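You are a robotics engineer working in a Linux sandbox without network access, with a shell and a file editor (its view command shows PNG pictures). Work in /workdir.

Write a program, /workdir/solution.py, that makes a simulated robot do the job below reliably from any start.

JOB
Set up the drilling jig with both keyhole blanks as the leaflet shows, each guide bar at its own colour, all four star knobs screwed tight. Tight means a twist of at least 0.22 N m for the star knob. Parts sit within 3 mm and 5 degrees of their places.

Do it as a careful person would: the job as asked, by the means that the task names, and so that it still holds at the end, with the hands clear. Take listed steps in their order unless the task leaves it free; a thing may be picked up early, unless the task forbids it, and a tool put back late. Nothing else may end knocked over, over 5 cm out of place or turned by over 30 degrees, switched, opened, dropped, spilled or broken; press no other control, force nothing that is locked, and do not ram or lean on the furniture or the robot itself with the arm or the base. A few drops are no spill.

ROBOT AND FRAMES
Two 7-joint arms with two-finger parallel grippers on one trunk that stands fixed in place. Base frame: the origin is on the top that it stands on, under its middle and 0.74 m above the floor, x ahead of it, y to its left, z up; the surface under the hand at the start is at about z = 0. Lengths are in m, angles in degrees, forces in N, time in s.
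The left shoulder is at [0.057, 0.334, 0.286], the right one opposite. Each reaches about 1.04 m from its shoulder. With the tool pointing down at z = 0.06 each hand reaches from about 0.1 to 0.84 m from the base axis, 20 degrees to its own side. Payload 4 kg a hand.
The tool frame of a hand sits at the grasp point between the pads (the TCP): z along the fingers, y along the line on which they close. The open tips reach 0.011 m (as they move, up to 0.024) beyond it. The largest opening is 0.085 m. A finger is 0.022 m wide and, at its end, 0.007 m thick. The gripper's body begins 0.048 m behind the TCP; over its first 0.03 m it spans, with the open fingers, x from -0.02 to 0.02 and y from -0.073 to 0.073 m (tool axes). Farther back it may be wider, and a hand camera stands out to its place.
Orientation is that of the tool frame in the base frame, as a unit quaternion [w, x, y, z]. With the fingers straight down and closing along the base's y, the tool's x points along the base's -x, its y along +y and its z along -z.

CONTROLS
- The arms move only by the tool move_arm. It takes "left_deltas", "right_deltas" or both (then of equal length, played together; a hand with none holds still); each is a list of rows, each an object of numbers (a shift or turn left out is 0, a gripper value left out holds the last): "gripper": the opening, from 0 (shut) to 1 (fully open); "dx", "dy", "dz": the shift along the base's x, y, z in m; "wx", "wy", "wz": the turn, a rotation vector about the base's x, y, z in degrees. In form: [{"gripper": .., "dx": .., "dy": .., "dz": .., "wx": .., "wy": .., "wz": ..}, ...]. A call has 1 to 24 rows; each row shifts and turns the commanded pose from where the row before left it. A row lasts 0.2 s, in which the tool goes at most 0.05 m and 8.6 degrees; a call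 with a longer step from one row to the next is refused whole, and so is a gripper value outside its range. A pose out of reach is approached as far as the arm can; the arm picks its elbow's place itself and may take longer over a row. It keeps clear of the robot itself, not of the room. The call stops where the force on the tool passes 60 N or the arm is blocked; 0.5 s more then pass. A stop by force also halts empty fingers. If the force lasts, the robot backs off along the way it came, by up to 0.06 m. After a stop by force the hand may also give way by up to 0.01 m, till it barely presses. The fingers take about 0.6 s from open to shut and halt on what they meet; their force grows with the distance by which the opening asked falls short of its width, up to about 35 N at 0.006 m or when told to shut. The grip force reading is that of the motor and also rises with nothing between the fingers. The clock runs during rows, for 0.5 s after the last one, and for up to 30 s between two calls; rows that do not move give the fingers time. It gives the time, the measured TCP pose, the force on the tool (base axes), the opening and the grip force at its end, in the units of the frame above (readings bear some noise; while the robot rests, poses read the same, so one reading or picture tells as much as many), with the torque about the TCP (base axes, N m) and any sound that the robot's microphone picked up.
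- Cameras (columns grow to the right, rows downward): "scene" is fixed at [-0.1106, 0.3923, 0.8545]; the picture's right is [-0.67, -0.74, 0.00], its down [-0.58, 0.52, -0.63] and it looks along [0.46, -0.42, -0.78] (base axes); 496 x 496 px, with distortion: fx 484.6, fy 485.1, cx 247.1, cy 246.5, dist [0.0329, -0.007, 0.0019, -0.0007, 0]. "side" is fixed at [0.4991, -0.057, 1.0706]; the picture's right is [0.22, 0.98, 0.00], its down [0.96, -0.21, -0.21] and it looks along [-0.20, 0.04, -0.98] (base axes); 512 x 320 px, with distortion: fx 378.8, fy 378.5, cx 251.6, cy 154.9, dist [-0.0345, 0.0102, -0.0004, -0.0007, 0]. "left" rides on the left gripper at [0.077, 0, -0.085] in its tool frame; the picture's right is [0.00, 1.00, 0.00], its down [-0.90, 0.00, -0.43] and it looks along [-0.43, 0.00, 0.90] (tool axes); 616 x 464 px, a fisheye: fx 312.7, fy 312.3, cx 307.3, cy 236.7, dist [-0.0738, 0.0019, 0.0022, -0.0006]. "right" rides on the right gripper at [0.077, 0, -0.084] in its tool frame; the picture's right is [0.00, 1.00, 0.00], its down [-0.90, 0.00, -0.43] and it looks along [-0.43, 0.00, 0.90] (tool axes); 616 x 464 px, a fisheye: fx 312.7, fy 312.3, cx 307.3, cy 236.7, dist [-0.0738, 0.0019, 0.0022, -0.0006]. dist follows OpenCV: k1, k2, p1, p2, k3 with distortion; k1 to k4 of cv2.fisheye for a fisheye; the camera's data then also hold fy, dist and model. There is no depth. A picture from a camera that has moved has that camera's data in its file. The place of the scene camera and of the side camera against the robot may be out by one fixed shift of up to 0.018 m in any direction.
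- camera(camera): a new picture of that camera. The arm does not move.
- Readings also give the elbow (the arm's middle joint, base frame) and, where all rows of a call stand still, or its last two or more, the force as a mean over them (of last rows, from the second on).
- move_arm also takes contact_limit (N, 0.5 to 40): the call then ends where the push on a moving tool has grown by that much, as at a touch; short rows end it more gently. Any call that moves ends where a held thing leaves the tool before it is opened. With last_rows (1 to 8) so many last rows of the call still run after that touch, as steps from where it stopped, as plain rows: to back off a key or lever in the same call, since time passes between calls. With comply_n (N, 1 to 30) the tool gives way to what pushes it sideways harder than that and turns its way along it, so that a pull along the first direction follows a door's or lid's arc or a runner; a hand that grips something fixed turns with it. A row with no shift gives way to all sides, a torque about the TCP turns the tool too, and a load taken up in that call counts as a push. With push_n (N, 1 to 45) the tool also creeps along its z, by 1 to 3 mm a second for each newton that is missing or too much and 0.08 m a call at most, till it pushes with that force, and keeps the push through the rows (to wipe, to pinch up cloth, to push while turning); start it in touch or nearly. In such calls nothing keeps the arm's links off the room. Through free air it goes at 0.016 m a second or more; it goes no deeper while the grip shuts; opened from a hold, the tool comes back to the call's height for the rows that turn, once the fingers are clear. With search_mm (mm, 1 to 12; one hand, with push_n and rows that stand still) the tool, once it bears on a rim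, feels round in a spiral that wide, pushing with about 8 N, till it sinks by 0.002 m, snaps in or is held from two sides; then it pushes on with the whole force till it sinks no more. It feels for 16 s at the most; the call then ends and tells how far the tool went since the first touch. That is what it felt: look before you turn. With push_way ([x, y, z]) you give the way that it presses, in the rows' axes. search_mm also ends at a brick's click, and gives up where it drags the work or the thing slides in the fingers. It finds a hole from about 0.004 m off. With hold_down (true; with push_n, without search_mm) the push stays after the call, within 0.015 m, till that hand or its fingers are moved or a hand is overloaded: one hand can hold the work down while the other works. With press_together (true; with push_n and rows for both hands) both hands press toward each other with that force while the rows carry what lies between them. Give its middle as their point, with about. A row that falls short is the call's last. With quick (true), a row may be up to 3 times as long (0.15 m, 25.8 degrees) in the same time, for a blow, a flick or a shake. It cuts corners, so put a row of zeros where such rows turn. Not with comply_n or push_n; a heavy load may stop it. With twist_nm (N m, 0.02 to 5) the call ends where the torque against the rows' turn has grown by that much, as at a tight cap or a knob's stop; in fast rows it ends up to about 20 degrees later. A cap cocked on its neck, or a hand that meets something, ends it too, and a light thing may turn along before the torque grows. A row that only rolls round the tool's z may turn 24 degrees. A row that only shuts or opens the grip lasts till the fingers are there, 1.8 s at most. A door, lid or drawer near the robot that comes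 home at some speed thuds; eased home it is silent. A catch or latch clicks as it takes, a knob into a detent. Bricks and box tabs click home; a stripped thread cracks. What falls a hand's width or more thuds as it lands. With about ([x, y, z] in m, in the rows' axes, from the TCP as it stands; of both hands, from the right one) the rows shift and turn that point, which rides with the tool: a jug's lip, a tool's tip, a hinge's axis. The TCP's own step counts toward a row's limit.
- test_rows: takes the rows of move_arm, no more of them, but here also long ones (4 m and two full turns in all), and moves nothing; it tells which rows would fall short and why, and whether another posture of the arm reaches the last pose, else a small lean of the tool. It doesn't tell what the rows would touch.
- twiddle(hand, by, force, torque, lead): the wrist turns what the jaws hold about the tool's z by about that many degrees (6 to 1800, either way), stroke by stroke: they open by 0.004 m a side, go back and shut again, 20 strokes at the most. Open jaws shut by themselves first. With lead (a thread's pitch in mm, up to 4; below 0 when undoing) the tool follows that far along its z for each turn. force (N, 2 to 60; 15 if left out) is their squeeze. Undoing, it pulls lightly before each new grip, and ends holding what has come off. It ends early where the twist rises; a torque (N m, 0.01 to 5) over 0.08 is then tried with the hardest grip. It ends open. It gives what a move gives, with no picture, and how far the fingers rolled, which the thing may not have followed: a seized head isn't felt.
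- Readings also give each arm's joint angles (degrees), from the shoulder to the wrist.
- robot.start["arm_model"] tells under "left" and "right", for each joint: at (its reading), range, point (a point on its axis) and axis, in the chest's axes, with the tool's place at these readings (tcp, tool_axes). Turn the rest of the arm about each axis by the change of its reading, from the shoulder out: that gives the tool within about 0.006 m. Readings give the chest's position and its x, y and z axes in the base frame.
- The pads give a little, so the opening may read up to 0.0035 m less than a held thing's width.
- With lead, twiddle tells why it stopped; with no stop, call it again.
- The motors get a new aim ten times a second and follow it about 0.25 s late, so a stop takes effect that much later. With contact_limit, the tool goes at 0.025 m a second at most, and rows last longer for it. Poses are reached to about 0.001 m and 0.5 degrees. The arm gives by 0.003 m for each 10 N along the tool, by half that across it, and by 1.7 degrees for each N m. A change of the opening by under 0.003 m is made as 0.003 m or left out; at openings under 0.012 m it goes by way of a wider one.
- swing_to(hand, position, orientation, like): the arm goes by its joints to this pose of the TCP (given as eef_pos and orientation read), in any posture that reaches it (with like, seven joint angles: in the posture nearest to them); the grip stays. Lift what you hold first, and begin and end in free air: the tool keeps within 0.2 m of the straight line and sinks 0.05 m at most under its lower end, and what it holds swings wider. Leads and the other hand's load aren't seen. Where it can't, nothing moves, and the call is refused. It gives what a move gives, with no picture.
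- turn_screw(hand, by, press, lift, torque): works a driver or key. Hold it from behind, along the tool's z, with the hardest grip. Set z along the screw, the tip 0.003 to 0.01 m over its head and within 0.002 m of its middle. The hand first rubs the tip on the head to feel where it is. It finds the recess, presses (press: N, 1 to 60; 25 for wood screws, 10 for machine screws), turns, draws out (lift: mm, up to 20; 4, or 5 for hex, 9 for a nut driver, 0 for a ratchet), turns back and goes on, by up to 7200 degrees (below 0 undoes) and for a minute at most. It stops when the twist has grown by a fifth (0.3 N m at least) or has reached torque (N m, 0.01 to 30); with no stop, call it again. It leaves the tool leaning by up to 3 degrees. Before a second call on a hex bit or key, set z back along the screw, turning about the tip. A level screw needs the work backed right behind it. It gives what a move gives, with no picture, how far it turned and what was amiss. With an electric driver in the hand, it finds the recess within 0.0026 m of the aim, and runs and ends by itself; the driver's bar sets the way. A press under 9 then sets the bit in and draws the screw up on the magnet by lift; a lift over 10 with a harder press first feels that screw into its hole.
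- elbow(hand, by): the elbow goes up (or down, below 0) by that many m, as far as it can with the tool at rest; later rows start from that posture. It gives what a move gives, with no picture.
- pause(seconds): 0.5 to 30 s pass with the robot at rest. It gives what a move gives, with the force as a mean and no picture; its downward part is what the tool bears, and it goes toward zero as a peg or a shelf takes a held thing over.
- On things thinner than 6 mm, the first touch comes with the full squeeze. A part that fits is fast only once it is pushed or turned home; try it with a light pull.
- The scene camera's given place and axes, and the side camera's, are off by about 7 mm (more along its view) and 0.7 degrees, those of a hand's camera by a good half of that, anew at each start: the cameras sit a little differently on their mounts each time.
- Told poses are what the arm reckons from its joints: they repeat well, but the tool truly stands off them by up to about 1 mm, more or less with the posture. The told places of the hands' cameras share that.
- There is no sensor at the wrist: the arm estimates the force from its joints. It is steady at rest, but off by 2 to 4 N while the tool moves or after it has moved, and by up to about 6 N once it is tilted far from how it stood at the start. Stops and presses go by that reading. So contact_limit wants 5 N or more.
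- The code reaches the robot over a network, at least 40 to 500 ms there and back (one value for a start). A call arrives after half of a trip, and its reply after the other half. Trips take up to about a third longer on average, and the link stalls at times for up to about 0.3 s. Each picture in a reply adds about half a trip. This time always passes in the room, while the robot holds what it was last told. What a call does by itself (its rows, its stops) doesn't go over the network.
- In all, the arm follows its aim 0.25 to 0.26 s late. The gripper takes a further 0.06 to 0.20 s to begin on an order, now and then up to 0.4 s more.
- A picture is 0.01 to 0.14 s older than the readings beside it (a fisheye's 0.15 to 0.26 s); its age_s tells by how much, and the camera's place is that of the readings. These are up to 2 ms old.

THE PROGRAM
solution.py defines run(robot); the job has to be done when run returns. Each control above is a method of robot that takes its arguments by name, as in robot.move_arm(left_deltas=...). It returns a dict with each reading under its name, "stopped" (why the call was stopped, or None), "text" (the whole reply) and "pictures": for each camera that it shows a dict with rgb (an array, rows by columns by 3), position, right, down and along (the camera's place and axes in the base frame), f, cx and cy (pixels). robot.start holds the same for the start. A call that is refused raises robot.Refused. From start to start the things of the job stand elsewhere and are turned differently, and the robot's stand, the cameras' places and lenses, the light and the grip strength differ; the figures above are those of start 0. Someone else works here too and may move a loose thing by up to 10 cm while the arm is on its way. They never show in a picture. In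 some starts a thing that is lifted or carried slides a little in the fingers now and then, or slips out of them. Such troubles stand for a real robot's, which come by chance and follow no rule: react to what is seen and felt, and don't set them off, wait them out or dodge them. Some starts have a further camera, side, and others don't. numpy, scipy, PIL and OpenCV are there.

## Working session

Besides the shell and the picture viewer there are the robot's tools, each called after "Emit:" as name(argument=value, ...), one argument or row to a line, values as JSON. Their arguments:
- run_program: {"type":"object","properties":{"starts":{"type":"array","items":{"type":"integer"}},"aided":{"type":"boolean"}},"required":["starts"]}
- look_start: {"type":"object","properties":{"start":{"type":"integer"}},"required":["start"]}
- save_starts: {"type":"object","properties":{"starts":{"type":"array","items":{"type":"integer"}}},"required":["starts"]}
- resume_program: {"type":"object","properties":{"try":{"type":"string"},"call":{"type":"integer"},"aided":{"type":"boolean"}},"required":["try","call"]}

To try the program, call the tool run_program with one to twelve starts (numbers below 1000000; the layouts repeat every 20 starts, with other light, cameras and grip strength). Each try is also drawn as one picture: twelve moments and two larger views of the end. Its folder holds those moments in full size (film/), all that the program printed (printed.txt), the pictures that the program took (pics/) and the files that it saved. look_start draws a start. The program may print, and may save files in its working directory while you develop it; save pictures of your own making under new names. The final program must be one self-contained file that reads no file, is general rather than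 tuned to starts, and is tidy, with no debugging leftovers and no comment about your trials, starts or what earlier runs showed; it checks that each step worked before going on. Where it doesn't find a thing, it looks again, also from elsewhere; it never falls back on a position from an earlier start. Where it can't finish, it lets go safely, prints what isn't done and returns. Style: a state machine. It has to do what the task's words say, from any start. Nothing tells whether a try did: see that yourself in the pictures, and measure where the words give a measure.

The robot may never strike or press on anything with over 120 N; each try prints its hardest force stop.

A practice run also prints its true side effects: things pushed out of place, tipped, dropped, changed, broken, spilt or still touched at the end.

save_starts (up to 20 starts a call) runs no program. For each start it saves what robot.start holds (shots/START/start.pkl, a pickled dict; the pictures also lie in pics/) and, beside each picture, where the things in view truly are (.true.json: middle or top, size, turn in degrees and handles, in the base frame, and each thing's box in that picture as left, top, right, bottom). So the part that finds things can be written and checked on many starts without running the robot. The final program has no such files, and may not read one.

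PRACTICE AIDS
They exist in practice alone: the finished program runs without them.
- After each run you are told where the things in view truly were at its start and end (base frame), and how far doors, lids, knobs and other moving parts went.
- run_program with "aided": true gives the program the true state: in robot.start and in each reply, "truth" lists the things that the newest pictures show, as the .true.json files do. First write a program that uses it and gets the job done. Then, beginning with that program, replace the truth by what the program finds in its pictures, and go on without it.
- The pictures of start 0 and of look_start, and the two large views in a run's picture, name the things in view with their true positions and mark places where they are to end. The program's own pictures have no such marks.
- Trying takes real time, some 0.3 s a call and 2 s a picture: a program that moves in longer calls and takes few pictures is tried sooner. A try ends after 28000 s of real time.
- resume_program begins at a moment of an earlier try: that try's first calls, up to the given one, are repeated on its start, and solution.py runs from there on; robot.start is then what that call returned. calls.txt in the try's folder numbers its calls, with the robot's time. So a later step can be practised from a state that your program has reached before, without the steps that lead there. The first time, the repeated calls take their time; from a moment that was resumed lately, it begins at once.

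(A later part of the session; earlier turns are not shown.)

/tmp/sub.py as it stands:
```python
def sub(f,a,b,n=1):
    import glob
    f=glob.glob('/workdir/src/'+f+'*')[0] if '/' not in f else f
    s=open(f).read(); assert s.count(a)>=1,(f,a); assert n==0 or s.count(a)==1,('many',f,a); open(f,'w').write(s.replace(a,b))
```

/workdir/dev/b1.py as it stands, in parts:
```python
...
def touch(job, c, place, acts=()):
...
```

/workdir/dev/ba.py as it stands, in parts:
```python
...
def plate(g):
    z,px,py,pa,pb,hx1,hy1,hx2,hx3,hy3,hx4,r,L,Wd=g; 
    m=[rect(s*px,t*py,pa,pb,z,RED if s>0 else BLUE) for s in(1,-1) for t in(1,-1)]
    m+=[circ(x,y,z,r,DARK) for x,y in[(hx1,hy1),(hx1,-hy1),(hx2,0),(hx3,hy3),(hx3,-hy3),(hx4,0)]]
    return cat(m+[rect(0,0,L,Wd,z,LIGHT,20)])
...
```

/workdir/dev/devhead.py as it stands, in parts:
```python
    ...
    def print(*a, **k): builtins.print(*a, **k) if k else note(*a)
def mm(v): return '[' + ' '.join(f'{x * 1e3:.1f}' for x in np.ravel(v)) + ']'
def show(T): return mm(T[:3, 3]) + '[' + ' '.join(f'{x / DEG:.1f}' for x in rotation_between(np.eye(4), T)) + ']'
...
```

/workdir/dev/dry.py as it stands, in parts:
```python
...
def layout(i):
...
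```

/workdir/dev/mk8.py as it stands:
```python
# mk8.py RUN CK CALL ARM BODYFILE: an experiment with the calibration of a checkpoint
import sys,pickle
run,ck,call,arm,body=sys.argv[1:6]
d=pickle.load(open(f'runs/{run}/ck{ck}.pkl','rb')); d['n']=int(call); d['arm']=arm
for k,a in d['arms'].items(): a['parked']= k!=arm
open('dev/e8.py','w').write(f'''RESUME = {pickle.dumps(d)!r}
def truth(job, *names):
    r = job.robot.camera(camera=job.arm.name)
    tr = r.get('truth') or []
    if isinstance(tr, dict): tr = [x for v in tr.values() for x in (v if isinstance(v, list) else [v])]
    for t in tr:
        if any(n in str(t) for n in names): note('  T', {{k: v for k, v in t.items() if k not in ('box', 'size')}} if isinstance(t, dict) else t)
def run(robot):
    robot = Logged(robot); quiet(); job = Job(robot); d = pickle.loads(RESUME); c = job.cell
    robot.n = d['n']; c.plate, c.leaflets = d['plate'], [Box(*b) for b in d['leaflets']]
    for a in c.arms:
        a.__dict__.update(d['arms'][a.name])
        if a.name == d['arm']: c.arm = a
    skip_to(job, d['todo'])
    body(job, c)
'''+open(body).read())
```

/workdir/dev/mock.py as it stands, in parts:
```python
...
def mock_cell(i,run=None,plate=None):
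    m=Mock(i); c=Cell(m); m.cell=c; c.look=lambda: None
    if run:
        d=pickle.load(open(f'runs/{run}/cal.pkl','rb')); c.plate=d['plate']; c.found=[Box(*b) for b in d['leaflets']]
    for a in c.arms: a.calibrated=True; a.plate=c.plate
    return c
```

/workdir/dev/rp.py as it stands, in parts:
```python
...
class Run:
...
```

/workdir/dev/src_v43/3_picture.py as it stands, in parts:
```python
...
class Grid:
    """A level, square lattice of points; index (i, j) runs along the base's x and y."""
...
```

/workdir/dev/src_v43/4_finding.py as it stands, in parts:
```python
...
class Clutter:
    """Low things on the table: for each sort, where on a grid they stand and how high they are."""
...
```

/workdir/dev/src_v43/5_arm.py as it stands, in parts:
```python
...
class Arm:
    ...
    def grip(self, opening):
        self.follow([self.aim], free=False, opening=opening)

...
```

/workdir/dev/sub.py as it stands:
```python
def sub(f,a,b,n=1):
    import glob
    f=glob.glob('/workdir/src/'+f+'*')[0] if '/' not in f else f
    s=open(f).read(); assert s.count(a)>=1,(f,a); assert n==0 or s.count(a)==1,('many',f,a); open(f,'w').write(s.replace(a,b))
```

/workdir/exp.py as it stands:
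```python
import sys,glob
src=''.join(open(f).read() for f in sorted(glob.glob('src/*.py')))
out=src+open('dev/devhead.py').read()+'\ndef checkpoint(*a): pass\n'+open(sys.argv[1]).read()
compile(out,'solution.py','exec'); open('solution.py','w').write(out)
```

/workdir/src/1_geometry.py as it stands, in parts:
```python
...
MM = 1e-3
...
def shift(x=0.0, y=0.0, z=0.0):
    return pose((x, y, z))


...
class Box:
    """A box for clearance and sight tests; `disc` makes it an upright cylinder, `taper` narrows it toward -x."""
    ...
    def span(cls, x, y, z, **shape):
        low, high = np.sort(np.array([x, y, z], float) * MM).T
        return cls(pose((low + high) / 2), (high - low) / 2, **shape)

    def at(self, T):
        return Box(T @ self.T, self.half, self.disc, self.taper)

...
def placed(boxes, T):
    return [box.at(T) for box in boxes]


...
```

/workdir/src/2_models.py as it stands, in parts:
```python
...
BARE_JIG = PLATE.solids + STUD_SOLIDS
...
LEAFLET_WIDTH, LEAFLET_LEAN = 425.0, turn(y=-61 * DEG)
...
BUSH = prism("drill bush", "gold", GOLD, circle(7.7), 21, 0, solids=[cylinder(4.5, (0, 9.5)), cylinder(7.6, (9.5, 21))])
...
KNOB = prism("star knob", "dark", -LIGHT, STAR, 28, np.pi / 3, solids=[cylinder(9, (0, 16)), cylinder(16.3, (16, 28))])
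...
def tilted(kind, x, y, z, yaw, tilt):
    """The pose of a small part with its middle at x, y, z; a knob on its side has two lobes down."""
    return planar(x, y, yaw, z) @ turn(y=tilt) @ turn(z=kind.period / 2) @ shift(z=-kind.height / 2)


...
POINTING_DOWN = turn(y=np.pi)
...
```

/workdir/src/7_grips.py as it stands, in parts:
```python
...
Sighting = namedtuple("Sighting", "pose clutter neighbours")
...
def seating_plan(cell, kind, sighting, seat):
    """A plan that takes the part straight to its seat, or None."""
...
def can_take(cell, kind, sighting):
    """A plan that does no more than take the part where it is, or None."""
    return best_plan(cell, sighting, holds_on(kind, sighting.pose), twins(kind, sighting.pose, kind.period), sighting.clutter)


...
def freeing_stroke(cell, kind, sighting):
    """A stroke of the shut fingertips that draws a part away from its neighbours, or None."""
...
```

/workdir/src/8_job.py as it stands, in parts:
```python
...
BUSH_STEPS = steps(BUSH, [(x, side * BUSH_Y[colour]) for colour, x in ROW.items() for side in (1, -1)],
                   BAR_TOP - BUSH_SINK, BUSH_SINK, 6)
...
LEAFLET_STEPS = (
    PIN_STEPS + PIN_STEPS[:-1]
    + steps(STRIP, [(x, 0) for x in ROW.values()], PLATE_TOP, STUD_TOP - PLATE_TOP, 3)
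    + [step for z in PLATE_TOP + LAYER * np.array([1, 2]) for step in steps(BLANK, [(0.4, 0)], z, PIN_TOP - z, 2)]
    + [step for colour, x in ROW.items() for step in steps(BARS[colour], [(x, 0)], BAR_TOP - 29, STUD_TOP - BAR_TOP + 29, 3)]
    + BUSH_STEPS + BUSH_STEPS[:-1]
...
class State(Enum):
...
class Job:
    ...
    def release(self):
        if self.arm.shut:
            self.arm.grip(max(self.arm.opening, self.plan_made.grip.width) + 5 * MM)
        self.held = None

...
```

```bash
cd /workdir; cat > dev/mkck.py <<'EOF'
exec(open('dev/rp.py').read())
run,done,call,arm=sys.argv[1:5]
r=Run('runs/'+run)
pickle.dump(dict(n=int(call),todo=20-int(done),plate=r.cal['right'][2],leaflets=[],arm=arm,
  arms={a:dict(mount=m,grey=g,plate=p,parked=a!=arm,calibrated=True) for a,(m,g,p) in r.cal.items()}),open(f'runs/{run}/ck{done}.pkl','wb'))
EOF
python3 dev/mkck.py 043_start168 16 592 left
cat > dev/b4.py <<'EOF'
def body(job, c):
    job.todo = job.todo[:3]
    job.run(State.SURVEY)
EOF
python3 dev/mk8.py 043_start168 16 592 left dev/b4.py; python3 exp.py dev/e8.py
cat > dev/t93.py <<'EOF'
import sys;sys.path.insert(0,'dev')
from dry import *
i=8
c=mock_cell(i); plate,parts=layout(i); plate=plate@shift(0.0008); c.plate=plate; c.arm=c.arms[0]
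for a in c.arms: a.plate=plate
c.leaflets=[Box.span((0,335),e,(-150,0)).at(plate@shift(x)@LEAFLET_LEAN) for x,e in ((0.226,(-250,220)),(0.212,(-934,-500)))]
done=[s for s in {id(s):s for s in LEAFLET_STEPS}.values() if s.kind is not KNOB and s is not BUSH_STEPS[1]]
c.jig=BARE_JIG+[b for s in done for b in placed(s.kind.solids,s.seat)]
for y in (335.6,330,325,320,315,305):
    T=tilted(BUSH,0.2924,y*MM,0.0256,np.pi,np.pi/2); g=Grid(T[:3,3],0.2,0.005)
    s=Sighting(T,Clutter(g,[(np.zeros(g.xy.shape[:2],bool),0.03)]),[])
    t=time.time(); p=seating_plan(c,BUSH,s,plate@BUSH_STEPS[1].seat); q=can_take(c,BUSH,s)
    k=None if q else freeing_stroke(c,BUSH,s)
    print(y,p and p.cost,q and (q.cost,q.grip.width),k and (k.arm.name,show(k.touch@POINTING_DOWN),mm(k.way)),time.time()-t)
EOF
python3 dev/t93.py
```

```text
335.6 None None ('right', '[295.1 330.1 56.9][-0.0 -0.0 -90.0]', '[-0.0 -7.0 0.0]') 25.051379203796387
330 None None ('right', '[295.1 327.0 56.9][-0.0 -0.0 -90.0]', '[-0.0 -12.0 0.0]') 24.380231142044067
325 None None ('right', '[295.1 325.0 56.9][-0.0 -0.0 -90.0]', '[-0.0 -18.0 0.0]') 26.42584490776062
320 None None ('right', '[295.1 328.0 56.9][-0.0 -0.0 -90.0]', '[-0.0 -34.0 0.0]') 20.554672479629517
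315 None (np.float64(14.831987265457974), np.float64(0.0157)) None 2.905806303024292
305 None (np.float64(12.104285158368583), np.float64(0.0157)) None 2.7894065380096436
```

Emit:
resume_program(
  try="runs/043_start168",
  call=592,
)

```text
start 168: the program crashed; ended at 1396 s after 49 calls; force stops 0; side effects: none; picture: runs/044_start168/film.png
truly, at the start (base frame, m): locating pin middle [0.462, 0.511, 0.028], turned -90.0 degrees; locating pin middle [0.462, 0.475, 0.028], turned -90.0 degrees; locating pin middle [0.462, 0.439, 0.028], turned -90.0 degrees; locating pin middle [0.498, 0.511, 0.028], turned -90.0 degrees; locating pin middle [0.498, 0.475, 0.028], turned -90.0 degrees; locating pin middle [0.498, 0.439, 0.028], turned -90.0 degrees; backing strip middle [0.086, 0.162, 0.005], turned 66.0 degrees; keyhole blank middle [0.3, 0.583, 0.023], turned -90.0 degrees; blue guide bar middle [0.337, 0.135, 0.014], turned -93.0 degrees; drill bush middle [0.159, 0.32, 0.011], turned 3.0 degrees; drill bush middle [0.179, 0.275, 0.011], turned 31.0 degrees; backing strip middle [0.272, 0.162, 0.005], turned -87.0 degrees; keyhole blank middle [0.3, 0.707, 0.023], turned 90.0 degrees; red guide bar middle [0.386, 0.163, 0.014], turned -93.0 degrees; drill bush middle [0.572, 0.061, 0.011], turned 174.0 degrees; drill bush middle [0.423, 0.372, 0.011], turned -22.0 degrees
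truly, at the end (base frame, m): locating pin middle [0.244, 0.345, 0.028], turned -105.0 degrees; locating pin middle [0.386, 0.333, 0.028], turned -105.0 degrees; locating pin middle [0.386, 0.447, 0.028], turned -75.0 degrees; locating pin middle [0.386, 0.39, 0.028], turned -105.0 degrees; locating pin middle [0.244, 0.435, 0.028], turned 60.0 degrees; locating pin middle [0.242, 0.39, 0.028], turned -105.0 degrees; backing strip middle [0.267, 0.39, 0.023], turned 90.0 degrees; keyhole blank middle [0.315, 0.39, 0.033], turned -90.0 degrees; blue guide bar middle [0.266, 0.39, 0.043], turned -90.0 degrees; drill bush middle [0.293, 0.336, 0.026], turned -87.0 degrees; drill bush middle [0.361, 0.436, 0.058], turned 14.0 degrees; backing strip middle [0.362, 0.389, 0.023], turned -90.0 degrees; keyhole blank middle [0.316, 0.39, 0.042], turned -90.0 degrees; red guide bar middle [0.361, 0.39, 0.043], turned -90.0 degrees; drill bush middle [0.267, 0.352, 0.058], turned -158.0 degrees; drill bush middle [0.267, 0.427, 0.059], turned -165.0 degrees
Traceback (most recent call last):
  File "solution.py", line 2223, in run
    body(job, c)
    ~~~~^^^^^^^^
  File "solution.py", line 2226, in body
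    job.run(State.SURVEY)
    ~~~~~~~^^^^^^^^^^^^^^
  File "solution.py", line 1643, in run
    state = getattr(self, state.name.lower())()
  File "solution.py", line 2149, in recover
    self.release()
    ~~~~~~~~~~~~^^
  File "solution.py", line 2051, in release
    self.arm.grip(max(self.arm.opening, self.plan_made.grip.width) + 5 * MM)
                                        ^^^^^^^^^^^^^^^^^^^
AttributeError: 'NoneType' object has no attribute 'grip'
```

```bash
cd /workdir; cat runs/044*/notes.txt | cut -c1-170
```

```text
== 16 drill bush call 633
   felt 0.2
== 16 drill bush call 637
   felt -3.7
MISSING: the drill bush isn't in its place
   recover call 641 at [360.6 344.3 113.5][0.3 0.3 114.5] open 0.0
```

```bash
cd /workdir; python3 - <<'EOF'
import sys; sys.path.insert(0,'dev')
from sub import sub
sub('8',"        if self.arm.shut:\n","        if self.arm.shut and self.arm.opening > MM:\n")
EOF
python3 exp.py dev/e8.py
```

```text
(no output)
```

Emit:
resume_program(
  try="runs/043_start168",
  call=592,
)

```text
start 168: the program ran to its end; ended at 2085 s after 393 calls; force stops 0; side effects: none; picture: runs/045_start168/film.png
truly, at the start (base frame, m): locating pin middle [0.462, 0.511, 0.028], turned -90.0 degrees; locating pin middle [0.462, 0.475, 0.028], turned -90.0 degrees; locating pin middle [0.462, 0.439, 0.028], turned -90.0 degrees; locating pin middle [0.498, 0.511, 0.028], turned -90.0 degrees; locating pin middle [0.498, 0.475, 0.028], turned -90.0 degrees; locating pin middle [0.498, 0.439, 0.028], turned -90.0 degrees; backing strip middle [0.086, 0.162, 0.005], turned 66.0 degrees; keyhole blank middle [0.3, 0.583, 0.023], turned -90.0 degrees; blue guide bar middle [0.337, 0.135, 0.014], turned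 -93.0 degrees; drill bush middle [0.159, 0.32, 0.011], turned 3.0 degrees; drill bush middle [0.179, 0.275, 0.011], turned 31.0 degrees; backing strip middle [0.272, 0.162, 0.005], turned -87.0 degrees; keyhole blank middle [0.3, 0.707, 0.023], turned 90.0 degrees; red guide bar middle [0.386, 0.163, 0.014], turned -93.0 degrees; drill bush middle [0.572, 0.061, 0.011], turned 174.0 degrees; drill bush middle [0.423, 0.372, 0.011], turned -22.0 degrees
truly, at the end (base frame, m): locating pin middle [0.244, 0.345, 0.028], turned -105.0 degrees; locating pin middle [0.386, 0.333, 0.028], turned -105.0 degrees; locating pin middle [0.386, 0.447, 0.028], turned -75.0 degrees; locating pin middle [0.386, 0.39, 0.028], turned -105.0 degrees; locating pin middle [0.242, 0.39, 0.028], turned -105.0 degrees; backing strip middle [0.267, 0.39, 0.023], turned 90.0 degrees; keyhole blank middle [0.315, 0.39, 0.033], turned -90.0 degrees; blue guide bar middle [0.266, 0.39, 0.043], turned -90.0 degrees; drill bush middle [0.293, 0.336, 0.026], turned -87.0 degrees; drill bush middle [0.361, 0.436, 0.058], turned 14.0 degrees; backing strip middle [0.362, 0.389, 0.023], turned -90.0 degrees; keyhole blank middle [0.316, 0.39, 0.042], turned -90.0 degrees; red guide bar middle [0.361, 0.39, 0.043], turned -90.0 degrees; drill bush middle [0.267, 0.352, 0.058], turned -158.0 degrees; drill bush middle [0.267, 0.427, 0.059], turned -165.0 degrees; star knob middle [0.495, 0.554, 0.015], turned 50.0 degrees
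```

```bash
cd /workdir; cat runs/045*/notes.txt | cut -c1-170
```

```text
== 16 drill bush call 633
   felt -0.1
== 16 drill bush call 637
   felt -4.3
MISSING: the drill bush isn't in its place
   recover call 641 at [360.6 344.8 113.3][0.0 0.4 114.7] open 0.0
   drill bush [302.3 335.5 25.6][-127.0 0.5 127.0] 0.83 1
   drill bush [302.7 335.9 25.6][126.4 1.9 -126.4] 0.92 1
   studied 3 [292.2 335.6 26.6] tilt 90 level 19.0 0.86
PASS_OVER: no hand can take the drill bush from where it is
   recover call 661 at [393.2 352.9 101.2][-6.6 10.7 65.6] open 85.3
   drill bush [303.2 336.1 26.6][-127.0 0.5 127.0] 0.82 1
   drill bush [359.8 435.2 78.0][-16.3 179.3 0.0] 0.68 1
   drill bush [274.9 350.9 57.0][0.0 0.0 8.2] 0.60 1
   drill bush [256.6 436.9 64.6][36.1 84.6 -36.1] 0.65 1
   drill bush [360.1 434.5 78.0][6.9 179.9 -0.0] 0.97 1
   drill bush [274.4 426.1 57.0][0.0 0.0 3.8] 0.60 1
   drill bush [255.5 343.0 64.6][-27.8 86.9 27.8] 0.60 1
   drill bush [267.1 358.4 57.0][0.0 0.0 -8.2] 0.64 1
   drill bush [353.0 434.4 57.0][0.0 0.0 0.0] 0.66 1
   drill bush [266.0 351.6 78.0][-12.8 179.5 0.0] 1.09 1
   drill bush [303.2 336.0 25.6][126.4 1.9 -126.4] 0.88 1
   drill bush [267.5 420.3 57.0][0.0 0.0 8.2] 0.69 1
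   drill bush [404.2 -120.5 21.0][-2.6 180.0 0.0] 0.65 1
   drill bush [404.5 -185.8 21.0][0.0 180.0 0.0] 0.69 1
   drill bush [404.8 -251.5 21.0][-6.9 179.9 0.0] 0.64 1
   drill bush [404.0 -185.4 21.0][-12.8 179.5 0.0] 0.65 1
   drill bush [404.0 -120.8 21.0][-10.3 179.7 0.0] 0.71 1
   drill bush [404.3 -250.2 21.0][6.9 179.9 -0.0] 0.74 1
   drill bush [302.8 336.0 25.6][126.4 1.9 -126.4] 0.92 1
   drill bush [268.8 420.0 57.0][0.0 0.0 18.0] 0.68 1
no drill bush is known of; looking over the table again
   drill bush [360.7 435.2 57.0][0.0 0.0 11.5] 0.98 1
   drill bush [266.3 425.9 78.0][-25.6 178.2 0.0] 0.72 1
   drill bush [255.8 342.3 64.6][-31.6 85.9 31.6] 0.62 1
   drill bush [265.8 347.3 78.0][-6.9 179.9 0.0] 0.58 1
   drill bush [352.9 434.4 57.0][0.0 0.0 -6.5] 0.65 1
   drill bush [266.1 351.4 78.0][3.4 180.0 -0.0] 1.10 1
   drill bush [302.9 336.4 26.6][125.6 3.7 -125.6] 0.88 1
   studied 3 [292.2 335.8 26.9] tilt 90 level 19.3 0.85
PASS_OVER: no hand can take the drill bush from where it is
   recover call 760 at [399.7 350.5 100.6][-6.2 10.9 58.4] open 85.3
   drill bush [303.2 336.2 25.6][126.1 2.5 -126.1] 0.89 1
   drill bush [267.6 420.4 57.0][0.0 0.0 6.5] 0.69 1
   drill bush [404.3 -120.6 21.0][-6.0 179.9 0.0] 0.66 1
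   drill bush [404.4 -185.0 21.0][-12.8 179.5 0.0] 0.69 1
   drill bush [405.0 -251.1 21.0][12.8 179.5 -0.0] 0.68 1
   drill bush [404.1 -185.5 21.0][6.0 179.9 -0.0] 0.67 1
   drill bush [404.1 -120.9 21.0][-12.8 179.5 0.0] 0.74 1
   drill bush [404.7 -250.3 21.0][-6.9 179.9 0.0] 0.67 1
   drill bush [302.8 336.1 25.6][126.4 1.9 -126.4] 0.91 1
   drill bush [266.4 426.8 78.0][-2.6 180.0 0.0] 0.67 1
   drill bush [349.1 421.6 64.6][-41.3 83.0 41.3] 0.59 1
no drill bush is known of; looking over the table again
   drill bush [302.9 336.2 25.6][126.4 1.9 -126.4] 0.92 1
   studied 3 [292.2 335.6 26.6] tilt 90 level 19.0 0.87
PASS_OVER: no hand can take the drill bush from where it is
   recover call 832 at [388.9 356.3 101.7][-7.2 10.4 71.6] open 85.3
   drill bush [267.0 358.1 57.0][0.0 0.0 7.6] 0.66 1
   drill bush [353.0 434.6 57.0][0.0 0.0 -4.4] 0.62 1
   drill bush [360.2 435.0 57.0][0.0 0.0 -3.8] 0.99 1
   drill bush [266.1 425.7 78.0][-5.1 179.9 0.0] 0.71 1
   drill bush [273.6 357.3 57.0][0.0 0.0 28.4] 0.58 1
   drill bush [266.0 351.6 78.0][-6.0 179.9 0.0] 1.09 1
   drill bush [303.0 336.0 25.6][126.4 1.9 -126.4] 0.87 1
   drill bush [267.0 419.8 57.0][0.0 0.0 8.2] 0.70 1
   drill bush [359.8 435.3 78.0][-25.6 178.2 0.0] 0.61 1
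   drill bush [404.0 -185.8 21.0][9.4 179.8 -0.0] 0.65 1
   drill bush [403.7 -120.9 21.0][-6.0 179.9 0.0] 0.71 1
   drill bush [404.4 -250.8 21.0][-29.0 177.6 0.0] 0.70 1
   drill bush [303.0 336.0 25.6][126.4 1.9 -126.4] 0.92 1
   drill bush [266.5 426.9 78.0][6.9 179.9 -0.0] 0.67 1
no drill bush is known of; looking over the table again
   drill bush [303.0 336.2 25.6][126.4 1.9 -126.4] 0.92 1
   studied 3 [292.2 335.8 26.6] tilt 90 level 19.0 0.86
PASS_OVER: no hand can take the drill bush from where it is
   recover call 912 at [395.1 353.1 100.6][-6.8 10.8 64.1] open 85.3
   drill bush [360.3 434.7 78.0][0.0 180.0 0.0] 0.94 1
   drill bush [255.7 343.1 64.6][-29.0 86.6 29.0] 0.60 1
   drill bush [404.4 -120.5 21.0][-19.7 178.9 0.0] 0.64 1
   drill bush [404.7 -185.1 21.0][-2.6 180.0 0.0] 0.70 1
   drill bush [404.8 -251.0 21.0][-25.6 178.2 0.0] 0.65 1
   drill bush [353.1 434.9 57.0][0.0 0.0 -8.2] 0.66 1
   drill bush [404.2 -185.6 21.0][-12.8 179.5 0.0] 0.66 1
   drill bush [404.0 -120.7 21.0][-4.3 179.9 0.0] 0.72 1
   drill bush [404.6 -250.3 21.0][-12.8 179.5 0.0] 0.71 1
   drill bush [302.8 336.2 25.6][126.4 1.9 -126.4] 0.89 1
   drill bush [269.1 419.9 57.0][0.0 0.0 8.2] 0.68 1
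   drill bush [359.7 435.5 78.0][-3.4 180.0 0.0] 0.60 1
no drill bush is known of; looking over the table again
Not done: drill bush
```

```bash
cd /workdir && ls src dev | head -150 && wc -l src/* dev/final_v43.py && diff -r src dev/src_v43 | head -400
```

```text
dev:
b0.py
b1.py
b2.py
b3.py
b4.py
ba.py
ba2.py
ba3.py
base0.py
cam.py
devhead.py
devtail.py
drops.py
dry.py
e1.py
e2.py
e3.py
e4.py
e5.py
e6.py
e7.py
e8.py
final_v43.py
he0.npy
lg
lib.py
main_survey.py
mk6.py
mk7.py
mk8.py
mkck.py
mock.py
nv
ov.py
pv.py
rp.py
src_v19
src_v24
src_v29
src_v30
src_v33
src_v39
src_v43
sub.py
t1.py
t10.py
t11.py
t12.py
t13.py
t14.py
t15.py
t16.py
t17.py
t18.py
t19.py
t2.py
t20.py
t21.py
t22.py
t23.py
t24.py
t25.py
t26.py
t27.py
t28.py
t29.py
t3.py
t30.py
t31.py
t32.py
t33.py
t34.py
t35.py
t36.py
t37.py
t38.py
t39.py
t4.py
t40.py
t41.py
t42.py
t43.py
t44.py
t45.py
t46.py
t5.py
t6.py
t7.py
t8.py
t9.py
t90.py
t91.py
t92.py
t93.py
truth.py

src:
1_geometry.py
2_models.py
3_picture.py
4_finding.py
5_arm.py
6_cell.py
7_grips.py
8_job.py
   162 src/1_geometry.py
   183 src/2_models.py
   247 src/3_picture.py
   238 src/4_finding.py
   196 src/5_arm.py
   271 src/6_cell.py
   250 src/7_grips.py
   625 src/8_job.py
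  2105 dev/final_v43.py
  4277 total
diff -r src/1_geometry.py dev/src_v43/1_geometry.py
84c84
<     """A box for clearance and sight tests; `disc` makes it an upright cylinder, `taper` narrows it toward -x."""
---
>     """A box, or with `disc` an upright cylinder, for clearance and sight tests."""
86,87c86,87
<     def __init__(self, T, half, disc=False, taper=0.0):
<         self.T, self.half, self.disc, self.taper = T, np.asarray(half, float), disc, taper
---
>     def __init__(self, T, half, disc=False):
>         self.T, self.half, self.disc = T, np.asarray(half, float), disc
90c90
<     def span(cls, x, y, z, **shape):
---
>     def span(cls, x, y, z, disc=False):
92c92
<         return cls(pose((low + high) / 2), (high - low) / 2, **shape)
---
>         return cls(pose((low + high) / 2), (high - low) / 2, disc)
95c95
<         return Box(T @ self.T, self.half, self.disc, self.taper)
---
>         return Box(T @ self.T, self.half, self.disc)
98c98
<         return Box(self.T, self.half + by, self.disc, self.taper)
---
>         return Box(self.T, self.half + by, self.disc)
101,105c101
<         """The points in the box's own frame, in which its sides are parallel."""
<         q = (points - self.T[:3, 3]) @ self.T[:3, :3]
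<         if self.taper:
<             q[..., 1] += np.sign(q[..., 1]) * self.taper * np.clip(self.half[0] - q[..., 0], 0, 2 * self.half[0])
<         return q
---
>         return (points - self.T[:3, 3]) @ self.T[:3, :3]
diff -r src/2_models.py dev/src_v43/2_models.py
110c110
<               outline_edges(KEYHOLE, 10, -WOOD, pitch=2.5), solids=[Box.span((-80, 80), (-53, 53), (0, 10), taper=5 * DEG)])
---
>               outline_edges(KEYHOLE, 10, -WOOD, pitch=2.5))
diff -r src/7_grips.py dev/src_v43/7_grips.py
7d6
< Stroke = namedtuple("Stroke", "arm touch way")              # touch: the tool's pose with the shut fingertips on the part
167,168c166,167
< def ways_out(cell, kind, sighting):
<     """Clear ways from where a part is hemmed in to where it can be taken, the best first."""
---
> def way_out(cell, kind, sighting):
>     """A clear way along which to drag a long part that is hemmed in to where it can be taken, or None."""
170,176c169
<     if kind in RIMS:
<         rims = apply(T, RIMS[kind])
<         sides = rims[rims[..., 2] > level_of(kind, T) + 3 * MM]
<         ways = [cell.plate[:3, :2] @ way for length in (15, 30, 50) for way in circle(length * MM, corners=8)]
<     else:
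<         sides = apply(T, kind.edges.points * [1, 1, 0.3])
<         ways = [T[:3, :2] @ way * [MM, MM, 0] for way in itertools.product((0, 15, -15, 30, -30), (0, 50, -50, 100, -100))]
---
>     foot = apply(T, kind.edges.points * [1, 1, 0.3])
179c172
<         return np.array([clearance(sides + way, boxes)] + sighting.clutter.distances(sides + way))
---
>         return np.array([clearance(foot + way, boxes)] + sighting.clutter.distances(foot + way))
182c175,176
<     for way in ways:
---
>     for across, along in itertools.product((0, 15, -15, 30, -30), (0, 50, -50, 100, -100)):
>         way = T[:3, :3] @ [across * MM, along * MM, 0] * [1, 1, 0]
186,211c180
<     return [way for _, way in sorted(options, key=lambda option: option[0])]
< 
< 
< def rolling_stroke(cell, kind, sighting, way):
<     """The best stroke that rolls a small part along a way for as long as it stays under the fingertips, or None."""
<     rims, boxes, ahead = apply(sighting.pose, RIMS[kind]), cell.obstacles() + sighting.neighbours, unit(way)
<     top = rims[rims[..., 2] > rims[..., 2].max() - MM].mean(axis=0)
<     longest, best = np.linalg.norm(way) * (2 if attitude(sighting.pose) == LYING else 1), (IMPOSSIBLE, None)
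<     for arm, flip, back, aside in itertools.product(cell.arms, (0, np.pi), np.array([8, 4, 0, -3, -5.5]) * MM,
<                                                     np.array([0, 4, -4, 7.5, -7.5]) * MM):
<         touch = tool_pose(top + tip_reach(0.0) * UP - back * ahead + aside * np.cross(UP, ahead), np.arctan2(*way[1::-1]) + flip)
<         stroke = ahead * min(longest, 2 * (back + HALF_FINGER - 2 * MM))
<         cost = cell.change_cost(arm, touch) + (abs(aside) + HALF_FINGER - back) / (2 * MM)
<         cost += sum(stance_cost(cell, arm, T, 0.0, boxes, sighting.clutter) for T in (touch, shift(*stroke) @ touch))
<         best = min(best, (cost, Stroke(arm, touch, stroke)), key=lambda option: option[0])
<     return best[1]
< 
< 
< def freeing_stroke(cell, kind, sighting):
<     """A stroke of the shut fingertips that draws a part away from its neighbours, or None."""
<     for way in ways_out(cell, kind, sighting):
<         if kind not in RIMS:
<             return Stroke(*touching_plan(cell, apply(inverse(cell.plate) @ sighting.pose, kind.height * UP)), way)
<         if stroke := rolling_stroke(cell, kind, sighting, way):
<             return stroke
<     return None
---
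>     return min(options, key=lambda option: option[0])[1] if options else None
diff -r src/8_job.py dev/src_v43/8_job.py
22c22
<     + [step for z in PLATE_TOP + LAYER * np.array([1, 2]) for step in steps(BLANK, [(0.4, 0)], z, PIN_TOP - z, 2)]
---
>     + [step for z in PLATE_TOP + LAYER * np.array([1, 2]) for step in steps(BLANK, [(1.0, 0)], z, PIN_TOP - z, 2)]
110,113d109
<     def undone(self):
<         """The kinds of the parts that are not yet on the jig."""
<         return list({id(step): step.kind for step in self.todo if all(step is not other for other in self.done)}.values())
< 
260,263c256,257
<         bearings = np.arctan2(*(cell.plate[:3, 3] - middle)[1::-1]) + np.array([-45, 45, 135, -135, 0, 90, -90, 180]) * DEG
<         eyes, crown = [apply(planar(*middle[:2], bearing), [0.085, 0, 0.2]) for bearing in bearings], rims[rims[:, 2] > middle[2]]
<         hidden = [np.any([box.hides(eye, crown, -MM) for box in self.screens()], axis=0).mean() for eye in eyes]
<         for index in np.argsort(hidden, kind="stable"):
---
>         toward = np.arctan2(*(cell.plate[:3, 3] - middle)[1::-1])
>         for bearing in toward + np.array([-45, 45, 135, -135, 0, 90, -90]) * DEG:
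266c260
<                     picture = cell.view(eyes[index], 0.2)
---
>                     picture = cell.view(apply(planar(*middle[:2], bearing), [0.085, 0, 0]), 0.2)
293,294c287
<         can_wait = kind in RIMS and self.undone().count(kind) > 1 + self.setbacks // 2
<         return State.PASS_OVER if can_wait or self.in_block or kind is BLANK else State.DRAG
---
>         return State.PASS_OVER if kind in RIMS or kind is BLANK else State.DRAG
297,300c290,293
<         """Put the shut fingertips on a part that is hemmed in, and draw it away from its neighbours."""
<         kind, cell = self.step.kind, self.cell
<         middle, stroke = middle_of(kind, self.sighting.pose), freeing_stroke(cell, kind, self.sighting)
<         if stroke is None:
---
>         """Put the shut fingertips on a long part that is hemmed in, and draw it away from its neighbours."""
>         kind, cell, T = self.step.kind, self.cell, self.sighting.pose
>         way = way_out(cell, kind, self.sighting)
>         if way is None:
302c295
<         arm, touch, way = stroke
---
>         arm, touch = touching_plan(cell, apply(inverse(cell.plate) @ T, kind.height * UP))
305d297
<         note(f"   on it {mm((arm.T - touch)[:3, 3])} F {arm.force}")  # DEV
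308c300
<         arm.move(shift(*way) @ arm.aim, (1 if kind in RIMS else 3) * MM, push_n=5 if kind in RIMS else 7, push_way=[0, 0, -1])
---
>         arm.move(shift(*way) @ arm.aim, 3 * MM, push_n=7, push_way=[0, 0, -1])
311,312c303,304
<         self.strike_off(kind, pose(middle))
<         self.expect(middle + way)
---
>         self.strike_off(kind, T)
>         self.expect(T[:3, 3] + way)
503c495
<         if self.arm.shut and self.arm.opening > MM:
---
>         if self.arm.shut:
609,610c601,603
<         if self.undone():
<             print("Not done:", ", ".join(kind.name for kind in self.undone()))
---
>         undone = {id(step): step.kind.name for step in self.todo if all(step is not other for other in self.done)}
>         if undone:
>             print("Not done:", ", ".join(undone.values()))
```

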